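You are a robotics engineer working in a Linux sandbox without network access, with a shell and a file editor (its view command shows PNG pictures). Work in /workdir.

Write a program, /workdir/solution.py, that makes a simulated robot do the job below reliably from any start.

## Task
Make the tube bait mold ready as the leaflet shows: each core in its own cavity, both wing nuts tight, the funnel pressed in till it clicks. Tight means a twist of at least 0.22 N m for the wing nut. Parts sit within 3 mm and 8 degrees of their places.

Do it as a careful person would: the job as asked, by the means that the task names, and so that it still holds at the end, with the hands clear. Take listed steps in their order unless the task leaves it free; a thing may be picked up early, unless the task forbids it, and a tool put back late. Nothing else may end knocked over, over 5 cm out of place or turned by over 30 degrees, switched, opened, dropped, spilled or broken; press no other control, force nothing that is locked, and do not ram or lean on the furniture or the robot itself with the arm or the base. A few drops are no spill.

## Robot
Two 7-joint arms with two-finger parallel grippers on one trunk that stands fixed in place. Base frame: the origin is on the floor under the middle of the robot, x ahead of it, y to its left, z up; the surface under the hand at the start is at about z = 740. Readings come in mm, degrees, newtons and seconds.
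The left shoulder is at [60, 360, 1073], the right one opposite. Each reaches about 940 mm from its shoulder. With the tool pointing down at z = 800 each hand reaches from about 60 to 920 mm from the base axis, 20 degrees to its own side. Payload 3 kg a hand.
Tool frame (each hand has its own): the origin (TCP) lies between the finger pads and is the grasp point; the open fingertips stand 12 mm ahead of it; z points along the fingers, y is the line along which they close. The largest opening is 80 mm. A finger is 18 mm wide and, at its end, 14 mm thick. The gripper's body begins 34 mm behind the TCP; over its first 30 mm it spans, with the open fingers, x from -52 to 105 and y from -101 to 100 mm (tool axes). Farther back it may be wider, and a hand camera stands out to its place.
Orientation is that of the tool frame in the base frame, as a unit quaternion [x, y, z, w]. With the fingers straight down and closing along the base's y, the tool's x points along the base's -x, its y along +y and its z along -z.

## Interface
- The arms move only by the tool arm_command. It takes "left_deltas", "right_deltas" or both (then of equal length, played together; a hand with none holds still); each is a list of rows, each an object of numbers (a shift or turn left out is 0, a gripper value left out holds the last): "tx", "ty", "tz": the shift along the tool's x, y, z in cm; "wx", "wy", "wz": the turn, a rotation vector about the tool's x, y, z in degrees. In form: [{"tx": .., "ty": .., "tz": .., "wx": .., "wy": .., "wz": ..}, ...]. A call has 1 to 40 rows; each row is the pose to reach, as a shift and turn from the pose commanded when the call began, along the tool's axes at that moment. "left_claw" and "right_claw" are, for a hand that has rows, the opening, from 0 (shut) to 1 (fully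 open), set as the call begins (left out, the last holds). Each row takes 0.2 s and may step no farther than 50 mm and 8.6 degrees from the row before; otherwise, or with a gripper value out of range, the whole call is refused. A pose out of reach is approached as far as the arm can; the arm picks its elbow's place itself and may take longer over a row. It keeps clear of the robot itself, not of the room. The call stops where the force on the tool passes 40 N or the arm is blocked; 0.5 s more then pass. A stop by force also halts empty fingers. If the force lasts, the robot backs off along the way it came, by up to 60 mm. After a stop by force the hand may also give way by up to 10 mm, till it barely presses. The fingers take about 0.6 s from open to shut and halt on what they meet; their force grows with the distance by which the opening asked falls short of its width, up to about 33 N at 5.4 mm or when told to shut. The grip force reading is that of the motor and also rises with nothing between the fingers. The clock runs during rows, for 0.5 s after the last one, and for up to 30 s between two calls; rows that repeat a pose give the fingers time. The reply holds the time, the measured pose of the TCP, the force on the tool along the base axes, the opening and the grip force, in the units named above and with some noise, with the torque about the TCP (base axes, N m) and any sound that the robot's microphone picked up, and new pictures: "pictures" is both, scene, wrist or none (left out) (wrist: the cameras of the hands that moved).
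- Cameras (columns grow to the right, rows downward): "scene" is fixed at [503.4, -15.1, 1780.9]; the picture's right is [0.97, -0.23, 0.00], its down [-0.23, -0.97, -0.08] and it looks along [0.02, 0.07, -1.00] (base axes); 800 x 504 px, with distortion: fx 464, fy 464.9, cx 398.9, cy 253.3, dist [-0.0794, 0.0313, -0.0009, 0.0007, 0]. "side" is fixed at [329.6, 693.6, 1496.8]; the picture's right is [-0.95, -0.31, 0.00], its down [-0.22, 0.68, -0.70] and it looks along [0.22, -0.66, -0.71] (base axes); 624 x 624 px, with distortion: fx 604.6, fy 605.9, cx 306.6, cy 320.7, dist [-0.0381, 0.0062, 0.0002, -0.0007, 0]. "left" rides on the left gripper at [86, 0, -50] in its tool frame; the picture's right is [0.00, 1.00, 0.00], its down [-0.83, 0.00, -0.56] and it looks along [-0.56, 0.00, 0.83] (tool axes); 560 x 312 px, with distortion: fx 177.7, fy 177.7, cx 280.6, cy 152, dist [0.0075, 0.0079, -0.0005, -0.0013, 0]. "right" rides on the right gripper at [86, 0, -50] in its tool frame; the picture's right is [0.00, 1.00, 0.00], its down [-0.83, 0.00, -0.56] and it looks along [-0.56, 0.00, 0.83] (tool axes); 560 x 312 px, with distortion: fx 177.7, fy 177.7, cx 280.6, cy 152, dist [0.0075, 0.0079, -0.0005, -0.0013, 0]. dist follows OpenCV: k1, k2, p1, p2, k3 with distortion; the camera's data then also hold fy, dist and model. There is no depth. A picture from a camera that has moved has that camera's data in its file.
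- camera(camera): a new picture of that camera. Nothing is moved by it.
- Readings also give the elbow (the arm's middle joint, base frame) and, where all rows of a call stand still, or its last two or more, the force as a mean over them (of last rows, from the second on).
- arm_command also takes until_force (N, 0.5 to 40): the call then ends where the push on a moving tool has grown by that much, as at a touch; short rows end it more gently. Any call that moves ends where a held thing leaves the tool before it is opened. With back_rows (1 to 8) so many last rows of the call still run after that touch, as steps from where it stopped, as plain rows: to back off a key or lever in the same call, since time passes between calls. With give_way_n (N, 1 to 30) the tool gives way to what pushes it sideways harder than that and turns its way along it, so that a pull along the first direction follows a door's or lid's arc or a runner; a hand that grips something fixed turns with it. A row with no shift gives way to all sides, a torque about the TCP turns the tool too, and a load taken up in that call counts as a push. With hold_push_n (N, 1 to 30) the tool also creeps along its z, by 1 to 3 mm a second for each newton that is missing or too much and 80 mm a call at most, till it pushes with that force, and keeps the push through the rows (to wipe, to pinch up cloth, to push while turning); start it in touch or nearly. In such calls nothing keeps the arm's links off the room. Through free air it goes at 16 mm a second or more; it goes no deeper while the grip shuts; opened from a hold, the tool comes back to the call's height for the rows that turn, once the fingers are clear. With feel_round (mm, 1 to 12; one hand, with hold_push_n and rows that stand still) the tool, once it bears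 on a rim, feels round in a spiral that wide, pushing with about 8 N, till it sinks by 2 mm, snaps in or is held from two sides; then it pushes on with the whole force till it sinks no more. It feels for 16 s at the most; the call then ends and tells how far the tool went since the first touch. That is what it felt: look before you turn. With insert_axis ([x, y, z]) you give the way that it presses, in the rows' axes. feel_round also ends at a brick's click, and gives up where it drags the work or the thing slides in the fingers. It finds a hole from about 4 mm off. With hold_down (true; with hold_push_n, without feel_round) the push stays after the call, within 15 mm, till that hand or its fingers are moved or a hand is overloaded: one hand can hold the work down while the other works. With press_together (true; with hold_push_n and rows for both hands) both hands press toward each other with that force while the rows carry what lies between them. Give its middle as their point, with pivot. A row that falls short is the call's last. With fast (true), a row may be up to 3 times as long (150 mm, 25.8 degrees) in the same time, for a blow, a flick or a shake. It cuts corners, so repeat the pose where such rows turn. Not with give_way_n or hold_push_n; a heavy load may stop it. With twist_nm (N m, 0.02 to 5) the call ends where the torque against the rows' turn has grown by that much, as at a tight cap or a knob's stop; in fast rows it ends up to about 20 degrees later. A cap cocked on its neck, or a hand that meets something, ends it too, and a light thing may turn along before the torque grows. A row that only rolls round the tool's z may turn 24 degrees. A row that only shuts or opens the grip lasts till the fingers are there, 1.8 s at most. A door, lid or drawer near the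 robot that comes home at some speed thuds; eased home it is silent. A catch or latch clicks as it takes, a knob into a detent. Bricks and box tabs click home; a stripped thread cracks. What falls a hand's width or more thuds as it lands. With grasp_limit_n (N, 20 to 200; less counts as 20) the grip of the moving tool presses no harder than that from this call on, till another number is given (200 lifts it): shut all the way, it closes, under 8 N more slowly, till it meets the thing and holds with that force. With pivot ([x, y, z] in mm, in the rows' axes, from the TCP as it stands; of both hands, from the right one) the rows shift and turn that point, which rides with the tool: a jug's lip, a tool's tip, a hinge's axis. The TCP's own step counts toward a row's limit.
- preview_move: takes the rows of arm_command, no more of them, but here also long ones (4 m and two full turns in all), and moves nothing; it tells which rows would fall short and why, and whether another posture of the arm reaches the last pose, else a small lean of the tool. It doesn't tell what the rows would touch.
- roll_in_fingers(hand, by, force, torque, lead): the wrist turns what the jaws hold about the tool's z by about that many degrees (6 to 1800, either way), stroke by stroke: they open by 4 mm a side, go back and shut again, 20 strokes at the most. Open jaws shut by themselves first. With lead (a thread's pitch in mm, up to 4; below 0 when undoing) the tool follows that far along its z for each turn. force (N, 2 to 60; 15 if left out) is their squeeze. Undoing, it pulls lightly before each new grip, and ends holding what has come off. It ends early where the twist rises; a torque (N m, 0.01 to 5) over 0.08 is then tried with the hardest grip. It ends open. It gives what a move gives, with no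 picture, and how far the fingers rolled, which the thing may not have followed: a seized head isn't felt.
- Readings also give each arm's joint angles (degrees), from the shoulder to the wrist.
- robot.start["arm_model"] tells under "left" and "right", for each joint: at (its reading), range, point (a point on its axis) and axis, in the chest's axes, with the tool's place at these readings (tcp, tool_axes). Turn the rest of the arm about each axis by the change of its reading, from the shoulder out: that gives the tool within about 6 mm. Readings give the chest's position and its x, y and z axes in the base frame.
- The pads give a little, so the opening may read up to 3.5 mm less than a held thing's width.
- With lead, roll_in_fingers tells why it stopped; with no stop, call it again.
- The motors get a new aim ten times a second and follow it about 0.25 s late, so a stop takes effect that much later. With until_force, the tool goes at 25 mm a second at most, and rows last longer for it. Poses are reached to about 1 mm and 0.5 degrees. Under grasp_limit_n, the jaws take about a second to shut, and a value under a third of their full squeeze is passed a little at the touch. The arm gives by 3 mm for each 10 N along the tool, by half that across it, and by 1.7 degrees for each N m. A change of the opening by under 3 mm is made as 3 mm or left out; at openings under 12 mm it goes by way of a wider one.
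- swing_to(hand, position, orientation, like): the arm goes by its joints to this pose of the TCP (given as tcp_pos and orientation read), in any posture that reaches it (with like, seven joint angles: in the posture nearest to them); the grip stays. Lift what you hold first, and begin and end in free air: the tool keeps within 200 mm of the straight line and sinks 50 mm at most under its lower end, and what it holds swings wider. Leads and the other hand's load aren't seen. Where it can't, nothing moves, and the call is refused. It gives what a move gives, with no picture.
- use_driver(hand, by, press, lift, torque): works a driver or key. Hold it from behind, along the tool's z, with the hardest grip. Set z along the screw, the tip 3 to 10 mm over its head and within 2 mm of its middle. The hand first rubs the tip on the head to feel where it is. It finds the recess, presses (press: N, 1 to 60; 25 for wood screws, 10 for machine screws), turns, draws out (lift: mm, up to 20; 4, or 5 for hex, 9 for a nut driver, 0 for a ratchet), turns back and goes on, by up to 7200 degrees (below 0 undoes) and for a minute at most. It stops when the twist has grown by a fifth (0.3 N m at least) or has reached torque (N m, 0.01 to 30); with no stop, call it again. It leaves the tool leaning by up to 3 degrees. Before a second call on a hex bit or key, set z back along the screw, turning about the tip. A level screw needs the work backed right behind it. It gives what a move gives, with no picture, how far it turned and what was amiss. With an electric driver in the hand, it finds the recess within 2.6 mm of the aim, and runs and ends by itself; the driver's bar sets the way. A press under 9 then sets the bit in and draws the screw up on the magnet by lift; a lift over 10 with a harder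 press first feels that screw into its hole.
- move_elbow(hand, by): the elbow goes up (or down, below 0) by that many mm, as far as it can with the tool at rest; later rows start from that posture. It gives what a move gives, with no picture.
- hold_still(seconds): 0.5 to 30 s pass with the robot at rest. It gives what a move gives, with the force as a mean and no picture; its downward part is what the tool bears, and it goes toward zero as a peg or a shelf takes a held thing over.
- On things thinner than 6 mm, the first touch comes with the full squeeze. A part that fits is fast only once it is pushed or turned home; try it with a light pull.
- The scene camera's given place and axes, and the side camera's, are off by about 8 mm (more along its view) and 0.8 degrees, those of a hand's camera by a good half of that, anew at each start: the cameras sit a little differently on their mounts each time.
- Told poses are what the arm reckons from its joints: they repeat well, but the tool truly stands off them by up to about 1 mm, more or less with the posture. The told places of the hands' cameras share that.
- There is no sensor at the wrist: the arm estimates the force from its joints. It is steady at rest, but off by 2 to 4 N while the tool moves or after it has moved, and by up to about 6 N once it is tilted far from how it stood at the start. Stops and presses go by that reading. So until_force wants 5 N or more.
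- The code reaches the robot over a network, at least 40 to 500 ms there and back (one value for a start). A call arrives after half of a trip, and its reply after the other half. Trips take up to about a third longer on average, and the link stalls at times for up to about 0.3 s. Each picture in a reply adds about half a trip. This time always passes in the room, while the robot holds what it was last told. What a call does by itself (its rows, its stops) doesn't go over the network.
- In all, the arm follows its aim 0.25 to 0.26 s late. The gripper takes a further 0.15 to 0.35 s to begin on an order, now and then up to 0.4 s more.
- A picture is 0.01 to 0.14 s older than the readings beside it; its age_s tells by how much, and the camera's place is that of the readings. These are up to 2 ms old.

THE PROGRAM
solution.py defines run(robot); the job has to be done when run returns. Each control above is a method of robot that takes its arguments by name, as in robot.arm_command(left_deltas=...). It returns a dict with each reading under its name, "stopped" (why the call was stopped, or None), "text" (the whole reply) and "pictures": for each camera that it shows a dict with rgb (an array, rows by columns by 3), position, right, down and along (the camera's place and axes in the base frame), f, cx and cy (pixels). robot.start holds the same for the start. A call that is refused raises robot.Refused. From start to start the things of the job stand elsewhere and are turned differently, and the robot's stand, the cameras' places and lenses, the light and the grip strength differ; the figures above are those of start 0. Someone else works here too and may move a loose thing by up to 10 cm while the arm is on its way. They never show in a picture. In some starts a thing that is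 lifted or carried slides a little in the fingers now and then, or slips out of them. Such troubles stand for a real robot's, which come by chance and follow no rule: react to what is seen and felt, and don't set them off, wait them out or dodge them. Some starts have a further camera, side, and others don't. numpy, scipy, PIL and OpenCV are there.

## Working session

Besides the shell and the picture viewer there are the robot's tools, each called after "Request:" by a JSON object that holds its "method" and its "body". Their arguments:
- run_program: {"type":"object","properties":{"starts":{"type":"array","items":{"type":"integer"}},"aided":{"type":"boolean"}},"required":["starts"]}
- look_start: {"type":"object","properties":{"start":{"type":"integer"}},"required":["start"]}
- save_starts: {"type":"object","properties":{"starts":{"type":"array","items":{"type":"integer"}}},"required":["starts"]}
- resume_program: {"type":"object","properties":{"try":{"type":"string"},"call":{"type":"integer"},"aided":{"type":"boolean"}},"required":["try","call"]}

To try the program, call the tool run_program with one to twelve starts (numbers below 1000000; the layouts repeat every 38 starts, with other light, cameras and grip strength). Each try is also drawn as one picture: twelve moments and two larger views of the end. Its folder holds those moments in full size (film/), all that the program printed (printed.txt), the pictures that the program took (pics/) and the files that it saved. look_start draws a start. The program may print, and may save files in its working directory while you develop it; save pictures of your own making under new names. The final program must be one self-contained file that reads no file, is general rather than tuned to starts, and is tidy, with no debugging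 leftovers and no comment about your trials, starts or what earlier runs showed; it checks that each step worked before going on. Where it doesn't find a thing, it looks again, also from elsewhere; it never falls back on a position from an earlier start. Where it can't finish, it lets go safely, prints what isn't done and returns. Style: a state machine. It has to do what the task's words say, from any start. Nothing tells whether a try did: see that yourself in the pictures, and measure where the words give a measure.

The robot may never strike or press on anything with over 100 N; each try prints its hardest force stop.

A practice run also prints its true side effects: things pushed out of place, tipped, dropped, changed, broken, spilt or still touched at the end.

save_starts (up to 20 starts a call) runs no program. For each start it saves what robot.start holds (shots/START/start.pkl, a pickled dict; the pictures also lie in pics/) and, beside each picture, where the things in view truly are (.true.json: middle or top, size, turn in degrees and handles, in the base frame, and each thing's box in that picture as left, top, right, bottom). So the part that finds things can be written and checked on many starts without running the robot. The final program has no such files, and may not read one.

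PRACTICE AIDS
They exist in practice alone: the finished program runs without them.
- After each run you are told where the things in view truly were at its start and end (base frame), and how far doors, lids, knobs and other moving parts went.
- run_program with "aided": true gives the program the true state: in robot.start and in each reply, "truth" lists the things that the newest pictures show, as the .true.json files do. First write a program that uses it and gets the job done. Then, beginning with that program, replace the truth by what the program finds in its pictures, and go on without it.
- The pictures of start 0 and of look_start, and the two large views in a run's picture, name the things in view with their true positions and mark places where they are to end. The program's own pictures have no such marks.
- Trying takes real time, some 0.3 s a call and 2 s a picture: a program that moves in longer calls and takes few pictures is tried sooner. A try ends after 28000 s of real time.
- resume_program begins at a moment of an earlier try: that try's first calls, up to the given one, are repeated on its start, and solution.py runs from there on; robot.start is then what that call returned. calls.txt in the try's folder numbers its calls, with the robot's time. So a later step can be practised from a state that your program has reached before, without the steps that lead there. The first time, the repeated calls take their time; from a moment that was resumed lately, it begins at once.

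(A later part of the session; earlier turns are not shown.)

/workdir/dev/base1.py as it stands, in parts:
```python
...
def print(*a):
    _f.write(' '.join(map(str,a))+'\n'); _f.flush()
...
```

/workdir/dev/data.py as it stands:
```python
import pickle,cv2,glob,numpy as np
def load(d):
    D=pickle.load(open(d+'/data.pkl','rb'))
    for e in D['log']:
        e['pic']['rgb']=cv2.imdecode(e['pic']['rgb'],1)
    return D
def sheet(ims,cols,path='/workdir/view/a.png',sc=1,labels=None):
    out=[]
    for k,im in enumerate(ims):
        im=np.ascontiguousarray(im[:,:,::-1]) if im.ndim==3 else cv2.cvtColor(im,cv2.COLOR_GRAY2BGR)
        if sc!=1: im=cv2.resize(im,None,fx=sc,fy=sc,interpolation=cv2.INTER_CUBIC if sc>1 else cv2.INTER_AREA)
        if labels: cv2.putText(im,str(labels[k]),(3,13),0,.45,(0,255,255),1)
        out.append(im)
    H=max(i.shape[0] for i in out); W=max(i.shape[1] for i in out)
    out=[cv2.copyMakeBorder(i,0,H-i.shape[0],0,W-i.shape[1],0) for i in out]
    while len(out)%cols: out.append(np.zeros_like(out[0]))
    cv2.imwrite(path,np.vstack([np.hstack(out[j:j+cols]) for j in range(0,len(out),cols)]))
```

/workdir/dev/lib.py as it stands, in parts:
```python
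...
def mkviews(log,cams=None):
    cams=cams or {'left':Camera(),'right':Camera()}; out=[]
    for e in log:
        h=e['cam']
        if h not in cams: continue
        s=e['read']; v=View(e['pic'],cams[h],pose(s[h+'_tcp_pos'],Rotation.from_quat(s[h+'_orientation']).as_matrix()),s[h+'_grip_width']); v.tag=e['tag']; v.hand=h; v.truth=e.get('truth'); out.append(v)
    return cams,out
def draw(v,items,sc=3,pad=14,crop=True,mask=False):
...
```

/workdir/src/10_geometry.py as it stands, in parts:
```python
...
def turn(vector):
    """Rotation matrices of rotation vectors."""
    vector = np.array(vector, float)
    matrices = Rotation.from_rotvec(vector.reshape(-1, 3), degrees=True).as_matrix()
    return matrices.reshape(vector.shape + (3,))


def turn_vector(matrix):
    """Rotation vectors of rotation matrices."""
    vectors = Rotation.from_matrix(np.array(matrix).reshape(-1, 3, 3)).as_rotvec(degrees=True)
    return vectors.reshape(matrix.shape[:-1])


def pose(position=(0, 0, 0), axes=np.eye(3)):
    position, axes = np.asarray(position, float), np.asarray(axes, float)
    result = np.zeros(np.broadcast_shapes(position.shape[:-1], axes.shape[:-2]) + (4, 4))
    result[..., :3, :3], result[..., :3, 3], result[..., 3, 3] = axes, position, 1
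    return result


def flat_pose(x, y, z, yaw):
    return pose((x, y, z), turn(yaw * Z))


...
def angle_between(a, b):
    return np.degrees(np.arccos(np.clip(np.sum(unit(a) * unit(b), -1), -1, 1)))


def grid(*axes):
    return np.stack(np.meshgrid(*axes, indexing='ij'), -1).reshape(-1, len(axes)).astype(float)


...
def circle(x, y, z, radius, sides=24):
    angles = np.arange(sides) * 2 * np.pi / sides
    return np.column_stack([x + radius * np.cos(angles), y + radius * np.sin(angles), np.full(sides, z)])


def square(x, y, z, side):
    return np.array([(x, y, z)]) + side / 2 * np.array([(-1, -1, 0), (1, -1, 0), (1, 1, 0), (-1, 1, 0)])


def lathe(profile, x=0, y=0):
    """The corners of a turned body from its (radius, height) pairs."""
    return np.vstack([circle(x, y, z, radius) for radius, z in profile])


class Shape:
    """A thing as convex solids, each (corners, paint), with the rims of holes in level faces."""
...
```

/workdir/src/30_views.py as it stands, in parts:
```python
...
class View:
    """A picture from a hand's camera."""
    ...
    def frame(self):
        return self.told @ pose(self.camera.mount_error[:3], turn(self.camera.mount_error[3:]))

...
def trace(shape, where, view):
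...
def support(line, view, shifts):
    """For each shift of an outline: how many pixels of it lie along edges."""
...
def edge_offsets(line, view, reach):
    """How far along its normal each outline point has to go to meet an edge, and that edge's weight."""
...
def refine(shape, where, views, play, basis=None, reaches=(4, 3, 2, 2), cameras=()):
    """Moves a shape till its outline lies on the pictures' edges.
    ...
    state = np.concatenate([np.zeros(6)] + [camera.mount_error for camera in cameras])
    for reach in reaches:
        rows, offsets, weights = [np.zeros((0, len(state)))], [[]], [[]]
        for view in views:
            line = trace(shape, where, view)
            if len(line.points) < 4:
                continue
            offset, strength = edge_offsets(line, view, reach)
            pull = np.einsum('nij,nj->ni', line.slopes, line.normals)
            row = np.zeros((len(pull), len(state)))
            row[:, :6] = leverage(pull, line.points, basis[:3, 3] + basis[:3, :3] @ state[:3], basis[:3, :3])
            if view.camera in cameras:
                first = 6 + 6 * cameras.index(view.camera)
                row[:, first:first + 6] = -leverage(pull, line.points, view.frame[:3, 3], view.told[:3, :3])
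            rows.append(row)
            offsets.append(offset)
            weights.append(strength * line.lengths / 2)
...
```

```bash
cd /workdir; cat > dev/t2.py <<'E'
exec(open('/workdir/dev/lib.py').read())
cal=pickle.load(open('dev/cal.pkl','rb'))
st=20
D=load(f'runs/016_start{st}')
cams,V=mkviews(D['log']); M,e=cal[st]
for h in cams: cams[h].mount_error=e[h].copy()
sheet([draw(v,[(MOLD,M)],3,pad=6) for v in V if v.tag=='cal'][:4],2)
E
python3 dev/t2.py; grep cal runs/016_start20/out.txt | cut -c1-260 | head -4
```

```text
cal 19.8 [674.6, -26.0, 844.5] err [-0.29 -0.01 -0.5 ] [0.13 0.17 0.1 ] F [0.7, -0.5, 1.3] M [0.13, 0.04, -0.12] w 80.0 0.0 q [25 57  8 62  1 75 30] 
cal 22.7 [726.4, -45.4, 834.5] err [ 0.2   0.29 -0.5 ] [-0.07  0.09  0.05] F [1.9, -0.8, -0.9] M [0.17, 0.18, 0.04] w 80.0 0.1 q [ 36  61  -8  58   8  62 103] 
cal 27.4 [704.8, -79.4, 834.9] err [ 0.22 -0.17 -0.1 ] [-0.05 -0.25 -0.05] F [0.2, -1.7, -0.4] M [0.3, -0.02, 0.2] w 80.0 0.0 q [ 25  62  16  58 -16  62 -34] 
cal 30.3 [712.8, -65.5, 829.3] err [-0.73  0.29 -0.7 ] [0.   0.23 0.11] F [-0.1, -1.0, -1.4] M [0.07, 0.02, 0.01] w 80.0 0.1 q [31 61  4 58 -4 61 35] 
```

View /workdir/view/a.png

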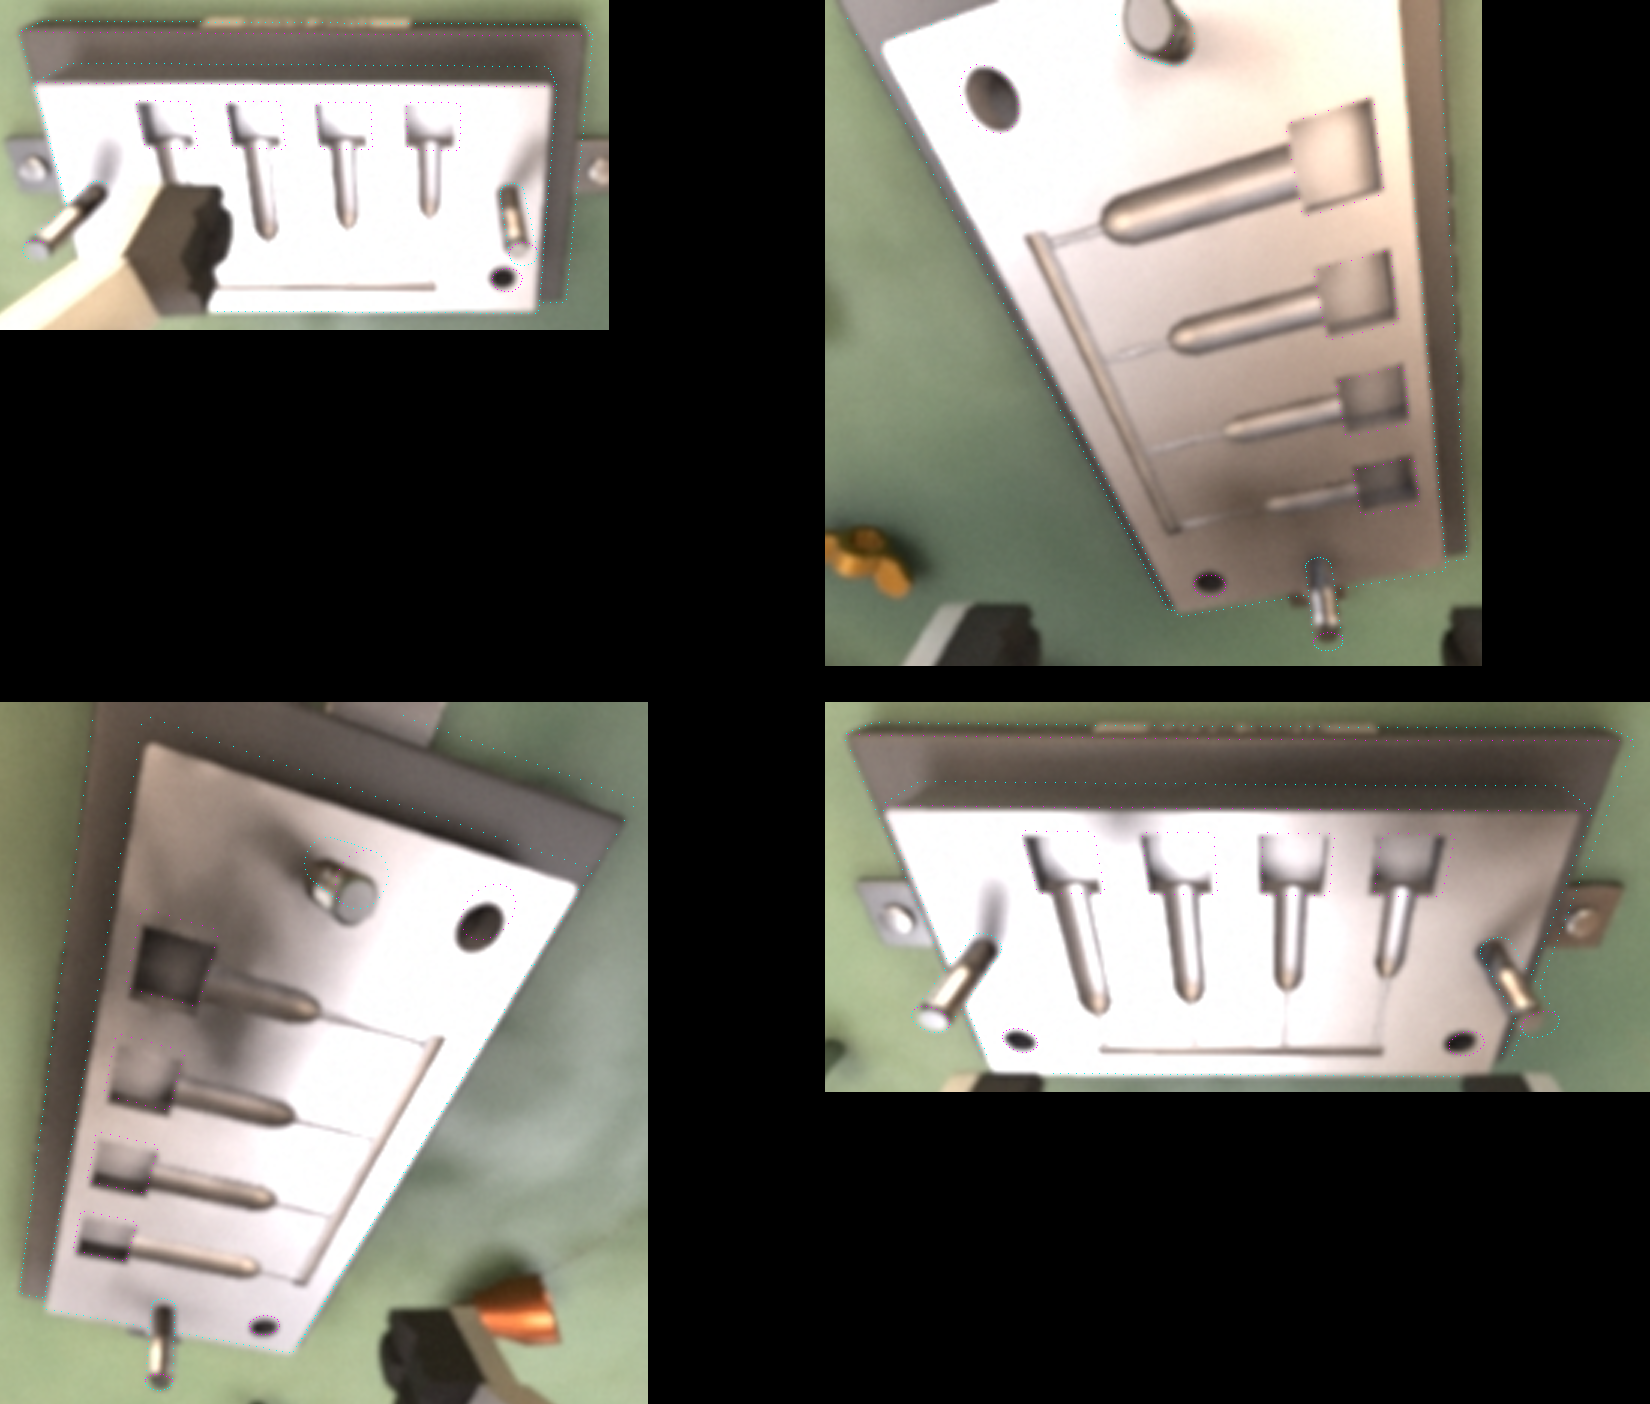

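```bash
cd /workdir; cat > dev/t2.py <<'E'
exec(open('/workdir/dev/lib.py').read())
cal=pickle.load(open('dev/cal.pkl','rb'))
NOM=pose((86,0,-50),np.column_stack([Y,(-0.8277,0,-0.5612),(-0.5612,0,0.8277)]))
g=np.arange(-12,12.1,1.); S=grid(g,g,g)
for st in (20,1):
  D=load(f'runs/016_start{st}')
  cams,V=mkviews(D['log']); M,e=cal[st]
  for v in V:
    if v.hand!='left' or v.tag not in('cal',): continue
    c=v.camera; c.mount_error=np.zeros(6)
    sc=support(trace(MOLD,M,v),v,-S@v.frame[:3,:3].T); c.mount_error[:3]=S[sc.argmax()]; a=c.mount_error.copy()
    refine(MOLD,M,[v],[.01]*6,reaches=(4,3,3,2,2,2),cameras=[c]); l=trace(MOLD,M,v)
    print(st,a[:3],c.mount_error,sc.max().round(),support(l,v,np.zeros((1,3))).round(),l.lengths.sum().round())
E
python3 dev/t2.py
```

```text
20 [ 3.  5. -1.] [ 5.04  4.6  -1.19  0.11 -0.58 -0.21] 920.0 [947.] 1602.0
20 [ 2.  4. -2.] [ 1.71  3.15 -1.41 -0.37  0.1   0.19] 1148.0 [1137.] 1559.0
20 [ 2.  1. -3.] [ 3.2   0.18 -3.33 -0.45 -0.45 -0.25] 1283.0 [1270.] 1716.0
20 [ 3.  3. -4.] [ 2.88  4.2  -2.8   0.47  0.11 -0.1 ] 1268.0 [1233.] 2127.0
1 [2. 1. 4.] [ 3.14  0.38  4.71 -0.16 -0.3   0.04] 981.0 [1015.] 1644.0
1 [2. 0. 4.] [ 3.8  -1.87  4.46 -0.68 -0.5   0.04] 1121.0 [1227.] 1626.0
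1 [ 4. -1.  4.] [ 4.13 -1.39  3.95 -0.23 -0.46 -0.02] 1329.0 [1370.] 1792.0
1 [3. 0. 4.] [ 3.67  0.54  4.05  0.31 -0.25  0.08] 1329.0 [1389.] 2216.0
```

```bash
cd /workdir; cat > dev/t2.py <<'E'
exec(open('/workdir/dev/lib.py').read())
cal=pickle.load(open('dev/cal.pkl','rb')); out={}
NOM=pose((86,0,-50),np.column_stack([Y,(-0.8277,0,-0.5612),(-0.5612,0,0.8277)]))
for st in (1,3,9,20):
  D=load(f'runs/016_start{st}')
  for mode in 'ab':
   cams,V=mkviews(D['log']); M0,e=cal[st]
   r=[t for t in D['seen'] if t['name']=='pin rack'][0]['centre']; M0=flat_pose(r[0]-95,r[1]+260,TABLE,-90)
   if mode=='b':
        for v in V: v.told=v.tool@NOM
   for h in cams:
    cams[h].mount_error=e[h].copy()
    vs=[v for v in V if v.tag in('cal','survey') and v.hand==h]
    M=refine(MOLD,M0,vs,[10,10,.3,.1,.1,2],reaches=(5,4,4,3,3,2,2,2,2),cameras=[cams[h]])
    R=np.array([refine(MOLD,M,[v],[10,10,10,.01,.01,2],reaches=(3,2,2,2))[:3,3]-M[:3,3] for v in vs if v.tag=='cal'])
    print(st,mode,h[0],M[:3,3]-M0[:3,3],turn_vector(M[:3,:3]@M0[:3,:3].T),cams[h].mount_error,'rms',np.sqrt((R**2).mean(0)))
    out[st,mode,h]=M,cams[h].mount_error
pickle.dump(out,open('dev/cal2.pkl','wb'))
E
python3 dev/t2.py
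```

```text
1 a l [-0.33 -0.73  0.29] [-0.03 -0.32  0.07] [ 3.04 -1.32  3.87 -0.38 -0.17  0.19] rms [0.46 0.29 0.15]
1 a r [-0.05 -0.13  0.41] [ 0.12 -0.1   0.07] [ 0.77  1.29 -4.61 -0.14 -0.16  0.29] rms [0.06 0.17 0.22]
1 b l [-0.21 -0.01  0.48] [ 0.01 -0.17  0.02] [ 3.1  -0.99  2.91 -0.52 -0.19  0.16] rms [0.3  0.34 0.09]
1 b r [-0.06  0.14  0.49] [ 0.13 -0.15  0.01] [ 0.69  1.1  -4.66 -0.27 -0.17  0.33] rms [0.15 0.18 0.17]
3 a l [0.36 0.58 0.8 ] [-0.13 -0.11  0.04] [-2.27  4.8   7.39 -0.24  0.24  0.26] rms [0.1  0.07 0.12]
3 a r [-0.12  0.39  0.12] [ 0.07 -0.18  0.07] [ 4.2   0.99 -4.77  0.42  0.86 -0.27] rms [0.05 0.06 0.16]
3 b l [0.25 0.28 0.29] [-0.09 -0.16  0.02] [-1.98  5.27  7.23 -0.18  0.21  0.21] rms [0.05 0.17 0.27]
3 b r [0.07 0.56 0.35] [ 0.07 -0.28  0.09] [ 4.85  0.76 -5.05  0.27  0.79 -0.37] rms [0.06 0.08 0.09]
9 a l [-0.06 -0.71  0.14] [-0.04 -0.04  0.08] [ 3.34 -1.    2.06 -0.26  0.31 -0.58] rms [0.17 0.11 0.34]
9 a r [ 0.06  0.03 -0.11] [-0.09 -0.18  0.09] [-1.86  5.3  -7.68  0.21  0.77  0.11] rms [0.11 0.08 0.12]
9 b l [-0.53 -0.06  0.27] [ 0.11 -0.17  0.06] [ 3.33 -0.81  0.97 -0.43  0.24 -0.41] rms [0.27 0.1  0.32]
9 b r [-0.15  0.55 -0.11] [ 0.01 -0.22  0.06] [-1.8   4.91 -7.39  0.11  0.73  0.28] rms [0.17 0.11 0.14]
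20 a l [ 0.01 -1.52  0.19] [-0.11 -0.31 -0.09] [ 2.69  2.26 -2.66 -0.3  -0.41 -0.24] rms [0.74 0.09 0.47]
20 a r [-0.09  0.38 -0.23] [ 0.03 -0.16 -0.08] [-1.27  1.54  3.07  0.14 -0.29 -0.05] rms [0.03 0.05 0.17]
20 b l [ 0.08 -1.03  0.32] [-0.11 -0.38 -0.05] [ 2.49  2.62 -3.77 -0.39 -0.37 -0.22] rms [0.67 0.15 0.47]
20 b r [-0.01  0.64 -0.21] [ 0.08 -0.24 -0.03] [-1.6   1.42  3.32  0.1  -0.2  -0.04] rms [0.07 0.12 0.19]
```

```bash
cd /workdir; cat > dev/t3.py <<'E'
exec(open('/workdir/dev/lib.py').read())
from scipy.optimize import least_squares
cal=pickle.load(open('dev/cal2.pkl','rb'))
NOM=pose((86,0,-50),np.column_stack([Y,(-0.8277,0,-0.5612),(-0.5612,0,0.8277)]))
W=[]
for st in (1,3,9,20):
  D=load(f'runs/016_start{st}'); cams,V=mkviews(D['log'])
  for h in cams:
    cams[h].mount_error=cal[st,'b',h][1].copy()
    vs=[v for v in V if v.hand==h and v.tag=='survey']
    p=dict(vs[0].picture); p['rgb']=np.mean([v.rgb for v in vs],0).astype(np.uint8)
    w=View(p,cams[h],np.eye(4),80); w.told=NOM; w.free=np.ones((312,560),np.float32); w.name=(st,h); W.append(w)
def pads(q): return Shape([(box((q[0],q[1]),(s*q[2],s*q[3]),(q[4],q[5])),'') for s in(1,-1)],step=1.)
q=np.array([-9,9,40,50,-5,9.])
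good=[w for w in W if w.name not in((20,'left'),(1,'left'))]
for reach in(4,3,2,2,1.5):
    S=pads(q); A=[];b=[]
    for w in good:
        l=trace(S,np.eye(4),w); o,s=edge_offsets(l,w,reach); pull=np.einsum('nij,nj->ni',l.slopes,l.normals); P=l.points
        J=np.stack([np.isclose(P[:,0],q[0])*pull[:,0],np.isclose(P[:,0],q[1])*pull[:,0],np.isclose(abs(P[:,1]),q[2])*pull[:,1]*np.sign(P[:,1]),np.isclose(abs(P[:,1]),q[3])*pull[:,1]*np.sign(P[:,1]),np.isclose(P[:,2],q[4])*pull[:,2],np.isclose(P[:,2],q[5])*pull[:,2]],1)
        k=np.sqrt(s/(1+(2*o/reach)**2)); A.append(J*k[:,None]); b.append(o*k)
    A=np.vstack(A+[np.eye(6)*2]); b=np.concatenate(b+[np.zeros(6)]); q+=np.linalg.lstsq(A,b)[0]; print(q)
S=pads(q)
for w in W: print(w.name,refine(S,np.eye(4),[w],[5,5,5,.01,.01,.01],reaches=(3,2,2,2))[:3,3])
sheet([draw(w,[(S,np.eye(4))],4,pad=8) for w in W],2)
E
python3 dev/t3.py
```

```text
[-8.53  8.91 39.95 49.15 -5.23  9.78]
[-8.39  8.94 39.91 49.04 -5.24  9.95]
[-8.35  8.93 39.89 49.05 -5.21  9.99]
[-8.35  8.92 39.89 49.05 -5.18 10.03]
[-8.39  8.87 39.91 49.11 -5.13 10.08]
(1, 'left') [ 0.05  0.1  -0.43]
(1, 'right') [ 0.27 -0.38 -0.43]
(3, 'left') [-0.34  0.12 -0.41]
(3, 'right') [ 0.28  0.27 -0.41]
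(9, 'left') [ 0.28 -0.1  -0.88]
(9, 'right') [ 0.02 -0.05  0.02]
(20, 'left') [-0.3   0.    0.65]
(20, 'right') [0.22 0.01 0.2 ]
```

View /workdir/view/a.png

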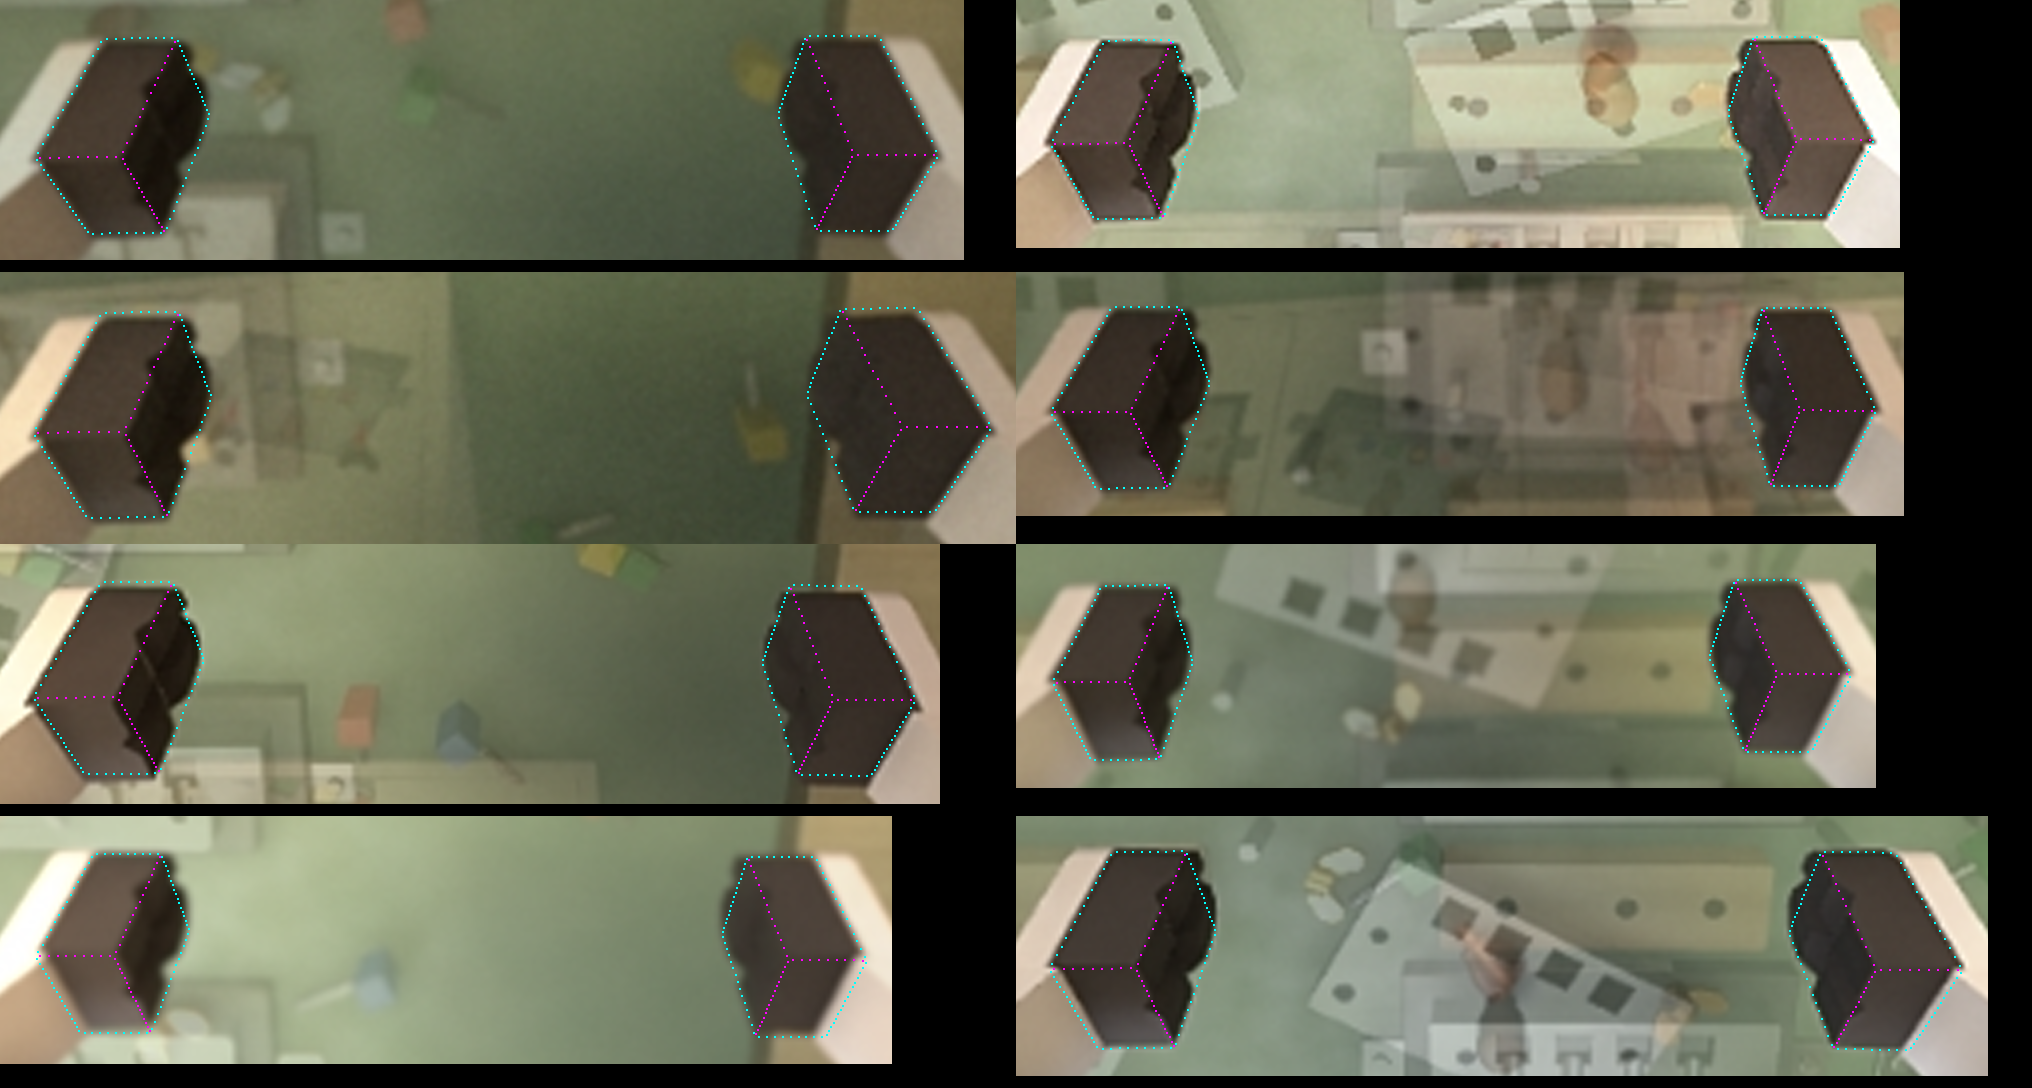

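```bash
cd /workdir; cat > src/20_parts.py <<'E'


# ---------------------------------------------------------------- the things of the job

PLATE = 28.0
LID_TOP = PLATE + 16
POCKETS = [(u, -30.7) for u in (-42, -14, 14, 42)]
DOWELS = [(-68, 30), (68, 30)]
STUDS = [(-68, -6), (68, -6)]
SPRUE = (0, 34)

MOLD = Shape([(box((-80, 80), (-45, 45), (12, PLATE)), 'steel'), (box((-94, 94), (-56, 56), (0, 12)), '')]
             + [(lathe([(4, PLATE), (4, 56)], *stud), '') for stud in STUDS],
             [circle(*hole, PLATE, 5.25) for hole in DOWELS] + [square(*at, PLATE, 16.8) for at in POCKETS], 2.5)
LID = Shape([(box((-80, 80), (-45, 45), (0, 16)), 'steel'), (lathe([(8, 16), (11, 40), (11, 43), (9, 46)]), 'knob')],
            [circle(*hole, 16, 5.4) for hole in DOWELS] + [circle(*hole, 16, 4.5) for hole in STUDS]
            + [circle(*SPRUE, 16, 5)] + [square(*at, 16, 17.6) for at in POCKETS], 2.5)
RACK = Shape([(box((-75, 75), (-22, 22), (0, 16)), 'wood')], step=4)
PIN = Shape([(lathe([(5, 0), (5, 26)]), 'pin')])
WING = np.array([(x, y, z) for x, z in ((7.5, 3), (20, 14), (19, 20), (17, 22), (12, 22), (7, 12)) for y in (-1.7, 1.7)])
NUT = Shape([(lathe([(8, 0), (8, 12)]), 'brass'), (WING, 'brass'), (WING * (-1, 1, 1), 'brass')], step=1)
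FUNNEL = Shape([(lathe([(4, 0), (4, 10)]), 'copper'), (lathe([(7.5, 10), (12, 24), (13, 34)]), 'copper')])
PADS = Shape([(box((-8.5, 8.8), (side * 40, side * 49.1), (-5.2, 9.9)), '') for side in (1, -1)], step=1)


def core_shape(paint, length, radius):
    rod = lathe([(radius, 8), (radius, length - 8)])[:, [0, 2, 1]] + 8 * Z
    return Shape([(box((-8, 8), (-8, 8), (0, 23)), paint), (rod, 'rod')])


CORES = {'red': core_shape('red', 40, 2.5), 'yellow': core_shape('yellow', 45, 2.75),
         'green': core_shape('green', 50, 3), 'blue': core_shape('blue', 55, 3.25)}
E
cat >> dev/lib.py <<'E'
NOM=pose((86,0,-50),np.column_stack([Y,(-0.8277,0,-0.5612),(-0.5612,0,0.8277)]))
def true_pose(t):
    n=t['name']; c=np.array(t['centre']); R=turn(t['yaw']*Z)
    if n=='mold core':
        L=min((40,45,50,55),key=lambda L:abs(L-max(t['size']))); col={40:'red',45:'yellow',50:'green',55:'blue'}[L]
        return col,CORES[col],pose([*(c-(L/2-8)*R[:,1])[:2],TABLE],R)
    if n=='dowel pin': return 'pin',PIN,pose([*c[:2],TABLE])
    if n=='upper mold half': return 'lid',LID,pose([*c[:2],TABLE],R)
    if n=='pin rack': return 'rack',RACK,pose([*c[:2],TABLE],R)
    if n=='wing nut': R=R@turn(90*X); return 'nut',NUT,pose(np.array([*c[:2],748])-11*R[:,2],R)
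    if n=='sprue funnel': R=R@turn(73*X); return 'funnel',FUNNEL,pose(c-17*R[:,2],R)
    return None,None,None
E
cat > dev/t4.py <<'E'
exec(open('/workdir/dev/lib.py').read())
cal=pickle.load(open('dev/cal2.pkl','rb')); ims=[]
for st in (9,20):
  D=load(f'runs/016_start{st}'); cams,V=mkviews(D['log'])
  for h in cams: cams[h].mount_error=cal[st,'b',h][1].copy()
  for v in V: v.told=v.tool@NOM
  for t in D['seen']:
    n,S,T=true_pose(t)
    if n in(None,'rack'): continue
    vs=[v for v in V if v.tag.startswith(('look','cal')) and np.linalg.norm(v.frame[:3,3]-T[:3,3])<200 and trace(S,T,v).lengths.sum()>30]
    vs=sorted(vs,key=lambda v:-trace(S,T,v).lengths.sum())[:3]
    if n=='funnel':
        T=max((refine(S,T@pose(17*Z)@pose((0,0,0),T[:3,:3].T@turn(a*Z)@T[:3,:3])@pose(-17*Z),vs,[4,4,2,3,3,10]) for a in range(0,360,30)),key=lambda T:sum(support(trace(S,T,v),v,np.zeros((1,3)))[0] for v in vs))
    B=pose(T[:3,3],T[:3,:3]) if n=='nut' else None
    T2=refine(S,T,vs,[3,1,3,3,10,20] if n=='nut' else [3,3,1,.1,.1,10],B,reaches=(3,3,2,2,2))
    print(st,n,len(vs),T2[:3,3]-T[:3,3],turn_vector(T[:3,:3].T@T2[:3,:3]),round(angle_between(T2[:3,2],Z),1),T2[2,3].round(1))
    if n!='lid': ims+=[draw(v,[(S,T2)],4,pad=5)[:300,:340] for v in vs[:1+(n in('funnel',))]]
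sheet(ims,5)
E
python3 dev/t4.py
```

```text
9 red 2 [ 0.24 -0.71 -0.63] [ 0.   0.  -0.1] 0.0 739.4
9 yellow 3 [-0.45 -0.89 -0.25] [ 0.   -0.    1.34] 0.0 739.7
9 green 3 [-0.01 -0.72 -0.01] [-0.   -0.01 -0.66] 0.0 740.0
9 blue 3 [-0.53 -0.31 -0.27] [0.01 0.   0.83] 0.0 739.7
9 pin 3 [0.11 0.42 0.52] [-0.   -0.01  0.13] 0.0 740.5
9 pin 0 [0. 0. 0.] [0. 0. 0.] 0.0 740.0
9 lid 3 [-0.13 -0.   -0.11] [ 0.02 -0.12 -0.3 ] 0.1 739.9
9 nut 1 [ 0.02 -0.31 -0.22] [ 0.78 -0.35  2.58] 90.8 747.8
9 nut 3 [-0.39  1.02 -0.52] [ 2.58  0.92 -2.35] 92.6 747.5
9 funnel 0 [0. 0. 0.] [0. 0. 0.] 73.0 746.0
20 red 2 [ 0.21 -1.53 -0.13] [ 0.   -0.   -0.34] 0.0 739.9
20 yellow 3 [-0.22  0.72 -0.65] [-0.    0.   -1.16] 0.0 739.4
20 green 3 [ 0.13  0.48 -0.82] [-0.01  0.   -0.02] 0.0 739.2
20 blue 0 [0. 0. 0.] [0. 0. 0.] 0.0 740.0
20 pin 3 [-0.32  0.27 -0.23] [ 0.   -0.01  2.78] 0.0 739.8
20 pin 3 [0.64 0.69 0.9 ] [-0.   -0.    0.74] 0.0 740.9
20 lid 3 [ 0.24  0.74 -0.62] [ 0.04  0.11 -0.43] 0.1 739.4
20 nut 0 [ 0. -0.  0.] [ 0. -0. -0.] 90.0 748.0
20 nut 2 [ 0.2  -0.44 -0.06] [ 0.48 -0.66 -0.18] 90.5 747.9
20 funnel 1 [-0.01 -0.08  0.02] [0.   0.15 0.04] 73.8 746.2
```

View /workdir/view/a.png

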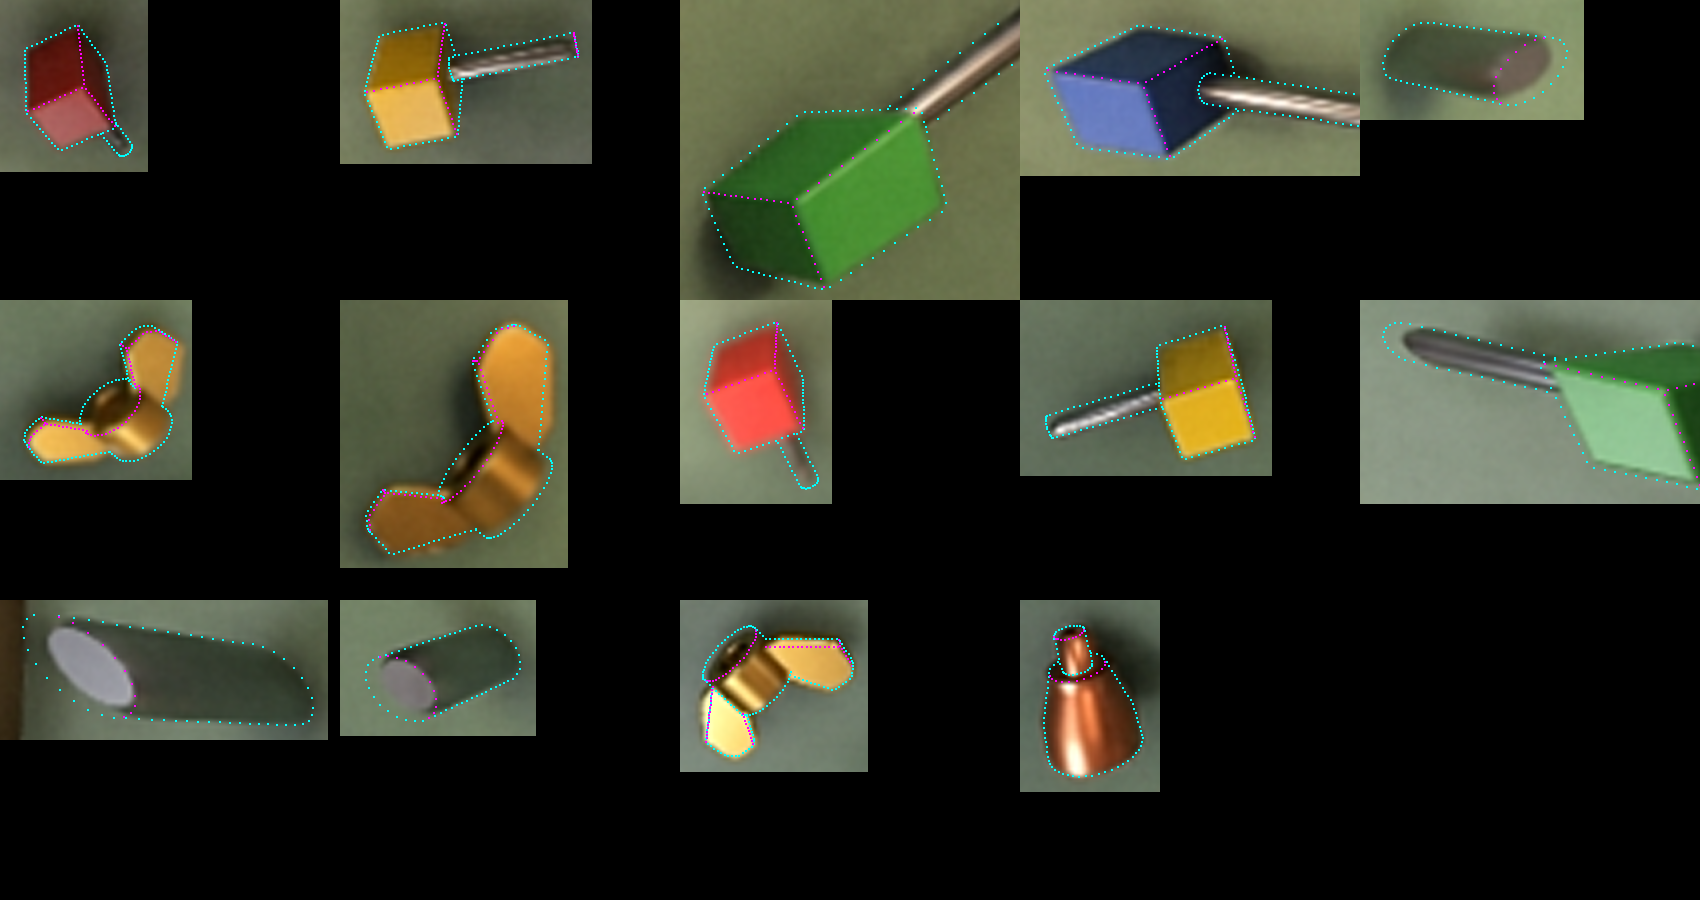

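```bash
cd /workdir; cat > dev/t5.py <<'E'
exec(open('/workdir/dev/lib.py').read())
cal=pickle.load(open('dev/cal2.pkl','rb')); items={}
for st in (1,3,9,20):
  D=load(f'runs/016_start{st}'); cams,V=mkviews(D['log'])
  for h in cams: cams[h].mount_error=cal[st,'b',h][1].copy()
  for v in V: v.told=v.tool@NOM
  for t in D['seen']:
    n,S,T=true_pose(t)
    if n in(None,'rack'): continue
    for h in cams:
      vs=[v for v in V if v.hand==h and v.tag.startswith(('look','cal')) and np.linalg.norm(v.frame[:3,3]-T[:3,3])<215 and trace(S,T,v).lengths.sum()>40]
      vs=sorted(vs,key=lambda v:-trace(S,T,v).lengths.sum())[:4]
      if len(vs)<2: continue
      if n=='funnel':
        T=max((refine(S,T@pose(17*Z)@pose((0,0,0),T[:3,:3].T@turn(a*Z)@T[:3,:3])@pose(-17*Z),vs,[4,4,2,3,3,10]) for a in range(0,360,30)),key=lambda T:sum(support(trace(S,T,v),v,np.zeros((1,3)))[0] for v in vs))
      items.setdefault(n,[]).append([T,vs])
def fit(n,S,T,vs,r): return refine(S,T,vs,[3,.3,3,1,10,20] if n=='nut' else [3,3,1,2,2,10] if n=='funnel' else [3,3,.3,.1,.1,10],pose(T[:3,3],T[:3,:3]) if n=='nut' else None,reaches=r)
def tune(name,names,make,q):
    q=np.array(q,float)
    def cost(q):
        a=b=0
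        for n in names:
            S=make(q,n)
            for T,vs in items[n]:
                for v in vs:
                    l=trace(S,T,v); o,s=edge_offsets(l,v,2); a+=(l.lengths*s*np.exp(-o**2/.6)).sum(); b+=l.lengths.sum()
        return a/b
    for step in(.6,.4,.3,.2):
        for n in names:
            for it in items[n]: it[0]=fit(n,make(q,n),it[0],it[1],(3,2,2))
        c=cost(q)
        for k in range(len(q)):
            for s in(step,-step):
                p=q.copy(); p[k]+=s; d=cost(p)
                if d>c: q,c=p,d; break
    print(name,q,round(c,3),flush=True)
tune('pin',['pin'],lambda q,n:Shape([(lathe([(q[3],0),(q[0],1),(q[0],q[1]-1),(q[2],q[1])]),'pin')]),[5,26,4,4])
def nut(q,n):
    W=np.array([(x,y,z) for x,z in q[4:].reshape(-1,2) for y in(-q[3],q[3])])
    return Shape([(lathe([(q[0],0),(q[1],q[2])]),'brass'),(W,'brass'),(W*(-1,1,1),'brass')],step=1)
tune('nut',['nut'],nut,[8,7,12,1.7,7,2,20,14,19,20,17,22,12,22,6,11])
tune('funnel',['funnel'],lambda q,n:Shape([(lathe([(q[0],0),(q[1],10)]),'c'),(lathe([(q[2],q[6]),(q[3],17),(q[4],25),(q[5],34)]),'c')]),[4,4,7.5,10,12,13,10])
for c,L in zip(CORES,(40,45,50,55)):
  tune(c,[c],lambda q,n:Shape([(box((-q[0],q[0]),(-q[0],q[0]),(0,q[1])),n),(lathe([(q[2],8),(q[2],q[3]-2),(1,q[3])])[:,[0,2,1]]+q[4]*Z,'rod')]),[8,23,2.7,L-8,8])
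def lid(q,n): return Shape([(box((-q[0],q[0]),(-q[1],q[1]),(0,16)),'steel'),(lathe([(q[2],16),(q[3],30),(q[4],40),(q[5],44),(q[6],46)]),'knob')],[circle(*h,16,q[7]) for h in DOWELS]+[circle(*h,16,q[8]) for h in STUDS]+[circle(*SPRUE,16,q[9])]+[square(a[0],q[11],16,q[10]) for a in POCKETS],2.5)
tune('lid',['lid'],lid,[80,45,8,10,11,10,7,5.4,4.5,5,17.6,-30.7])
E
time python3 dev/t5.py
```

```text
pin [ 4.9 25.4  4.   4. ] 0.531
nut [ 7.4  7.1 12.   0.4  8.5  0.5 20.  12.8 19.2 20.  16.8 22.  11.4 21.7  5.1 11.3] 0.438
funnel [ 2.5  3.1  8.3 10.  12.9 12.8 10. ] 0.427
red [ 7.7 22.7  1.7 31.6  9. ] 0.438
yellow [ 7.6 23.   2.4 36.8  8. ] 0.433
green [ 7.5 22.2  3.  42.   7.9] 0.41
blue [ 7.7 22.4  2.7 46.7  8.4] 0.427
lid [ 80.   45.    8.   11.   11.   10.    6.6   5.3   4.4   5.   17.6 -31. ] 0.642
real	0m19.338s
user	0m18.349s
sys	0m0.925s
```

```bash
cd /workdir; python3 - <<'E'
s=open('src/20_parts.py').read()
s=s.replace("lathe([(8, 16), (11, 40), (11, 43), (9, 46)])","lathe([(8, 16), (11, 30), (11, 41), (9.5, 44.5), (6.5, 46)])")
s=s.replace("lathe([(5, 0), (5, 26)])","lathe([(4.2, 0), (4.9, 0.9), (4.9, 24.8), (4.1, 25.7)])")
s=s.replace("WING = np.array([(x, y, z) for x, z in ((7.5, 3), (20, 14), (19, 20), (17, 22), (12, 22), (7, 12)) for y in (-1.7, 1.7)])","WING = np.array([(x, y, z) for x, z in ((7.5, 1), (20, 13), (19.2, 20), (16.8, 22), (11.5, 21.8), (5.5, 11.3))\n                 for y in (-1, 1)])")
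s=s.replace("lathe([(8, 0), (8, 12)])","lathe([(7.6, 0), (7.1, 12)])")
s=s.replace("(lathe([(4, 0), (4, 10)]), 'copper'), (lathe([(7.5, 10), (12, 24), (13, 34)]), 'copper')","(lathe([(3.2, 0), (3.5, 10)]), 'copper'), (lathe([(8, 10), (12.6, 25), (12.9, 34)]), 'copper')")
s=s.replace("box((-8, 8), (-8, 8), (0, 23)), paint","box((-7.7, 7.7), (-7.7, 7.7), (0, 22.7)), paint").replace("lathe([(radius, 8), (radius, length - 8)])","lathe([(radius, 7.7), (radius, length - 10), (1, length - 8)])")
s=s.replace("40, 2.5)","40, 2)").replace("45, 2.75","45, 2.4").replace("50, 3)","50, 2.8)").replace("55, 3.25","55, 3)")
open('src/20_parts.py','w').write(s)
E
cat > dev/t6.py <<'E'
exec(open('/workdir/dev/lib.py').read())
cal=pickle.load(open('dev/cal2.pkl','rb')); items=[]
for st in (1,3,9,20):
  D=load(f'runs/016_start{st}'); cams,V=mkviews(D['log'])
  for v in V: v.told=v.tool@NOM
  for h in cams:
    cams[h].mount_error=cal[st,'b',h][1].copy()
    if (st,h) not in((20,'left'),(1,'left')): items.append((cal[st,'b',h][0],[v for v in V if v.hand==h and v.tag=='cal']))
def mold(q): return Shape([(box((-q[0],q[0]),(-q[1],q[1]),(12,PLATE)),'steel'),(box((-q[2],q[2]),(-q[3],q[3]),(0,q[4])),'')]+[(lathe([(q[5],PLATE),(q[5],q[6])],s*q[7],q[8]),'') for s in(1,-1)],[circle(s*q[9],q[10],PLATE,q[11]) for s in(1,-1)]+[square(u,q[12],PLATE,q[13]) for u,_ in POCKETS]+[box((-q[14],q[14]),(q[15]-q[16],q[15]+q[16]),(PLATE,))[[0,1,3,2]]],2.5)
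q=np.array([80,45,94,56,12,4,56,68,-6,68,30,5.25,-30.7,16.8,45,34,2.25])
def cost(q):
    S=mold(q); a=b=0
    for T,vs in items:
        for v in vs:
            l=trace(S,T,v); o,s=edge_offsets(l,v,2); a+=(l.lengths*s*np.exp(-o**2/.6)).sum(); b+=l.lengths.sum()
    return a/b
for step in(.5,.3,.2,.1):
    c=cost(q)
    for k in range(len(q)):
        for s in(step,-step):
            p=q.copy(); p[k]+=s; d=cost(p)
            if d>c: q,c=p,d; break
print(q,c)
E
time python3 dev/t6.py
cat > dev/t7.py <<'E'
exec(open('/workdir/dev/lib.py').read())
import matplotlib
E
python3 dev/t7.py 2>&1 | tail -1
```

```text
SyntaxError: closing parenthesis ')' does not match opening parenthesis '{' on line 32Traceback (most recent call last):
  File "/workdir/dev/t6.py", line 1, in <module>
    exec(open('/workdir/dev/lib.py').read())
    ~~~~^^^^^^^^^^^^^^^^^^^^^^^^^^^^^^^^^^^^
  File "<string>", line 4, in <module>
  File "/workdir/src/20_parts.py", line 33
    'green': core_shape('green', 50, 2.8), 'blue': core_shape('blue', 55, 3))}
                                                                            ^
SyntaxError: closing parenthesis ')' does not match opening parenthesis '{' on line 32

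real	0m0.472s
user	0m0.420s
sys	0m0.067s
```

```bash
cd /workdir; cat > dev/t7.py <<'E'
exec(open('/workdir/dev/lib.py').read())
ims=[]
for i in range(38):
    s=pickle.load(open(f'shots/{i}/start.pkl','rb'))
    ims.append(np.hstack([cv2.resize(s['pictures'][h]['rgb'],None,fx=.36,fy=.36,interpolation=cv2.INTER_AREA) for h in('left','right')]))
sheet(ims,4,labels=list(range(38)))
E
python3 dev/t7.py
```

```text
Traceback (most recent call last):
  File "/workdir/dev/t7.py", line 1, in <module>
    exec(open('/workdir/dev/lib.py').read())
    ~~~~^^^^^^^^^^^^^^^^^^^^^^^^^^^^^^^^^^^^
  File "<string>", line 4, in <module>
  File "/workdir/src/20_parts.py", line 33
    'green': core_shape('green', 50, 2.8), 'blue': core_shape('blue', 55, 3))}
                                                                            ^
SyntaxError: closing parenthesis ')' does not match opening parenthesis '{' on line 32
```

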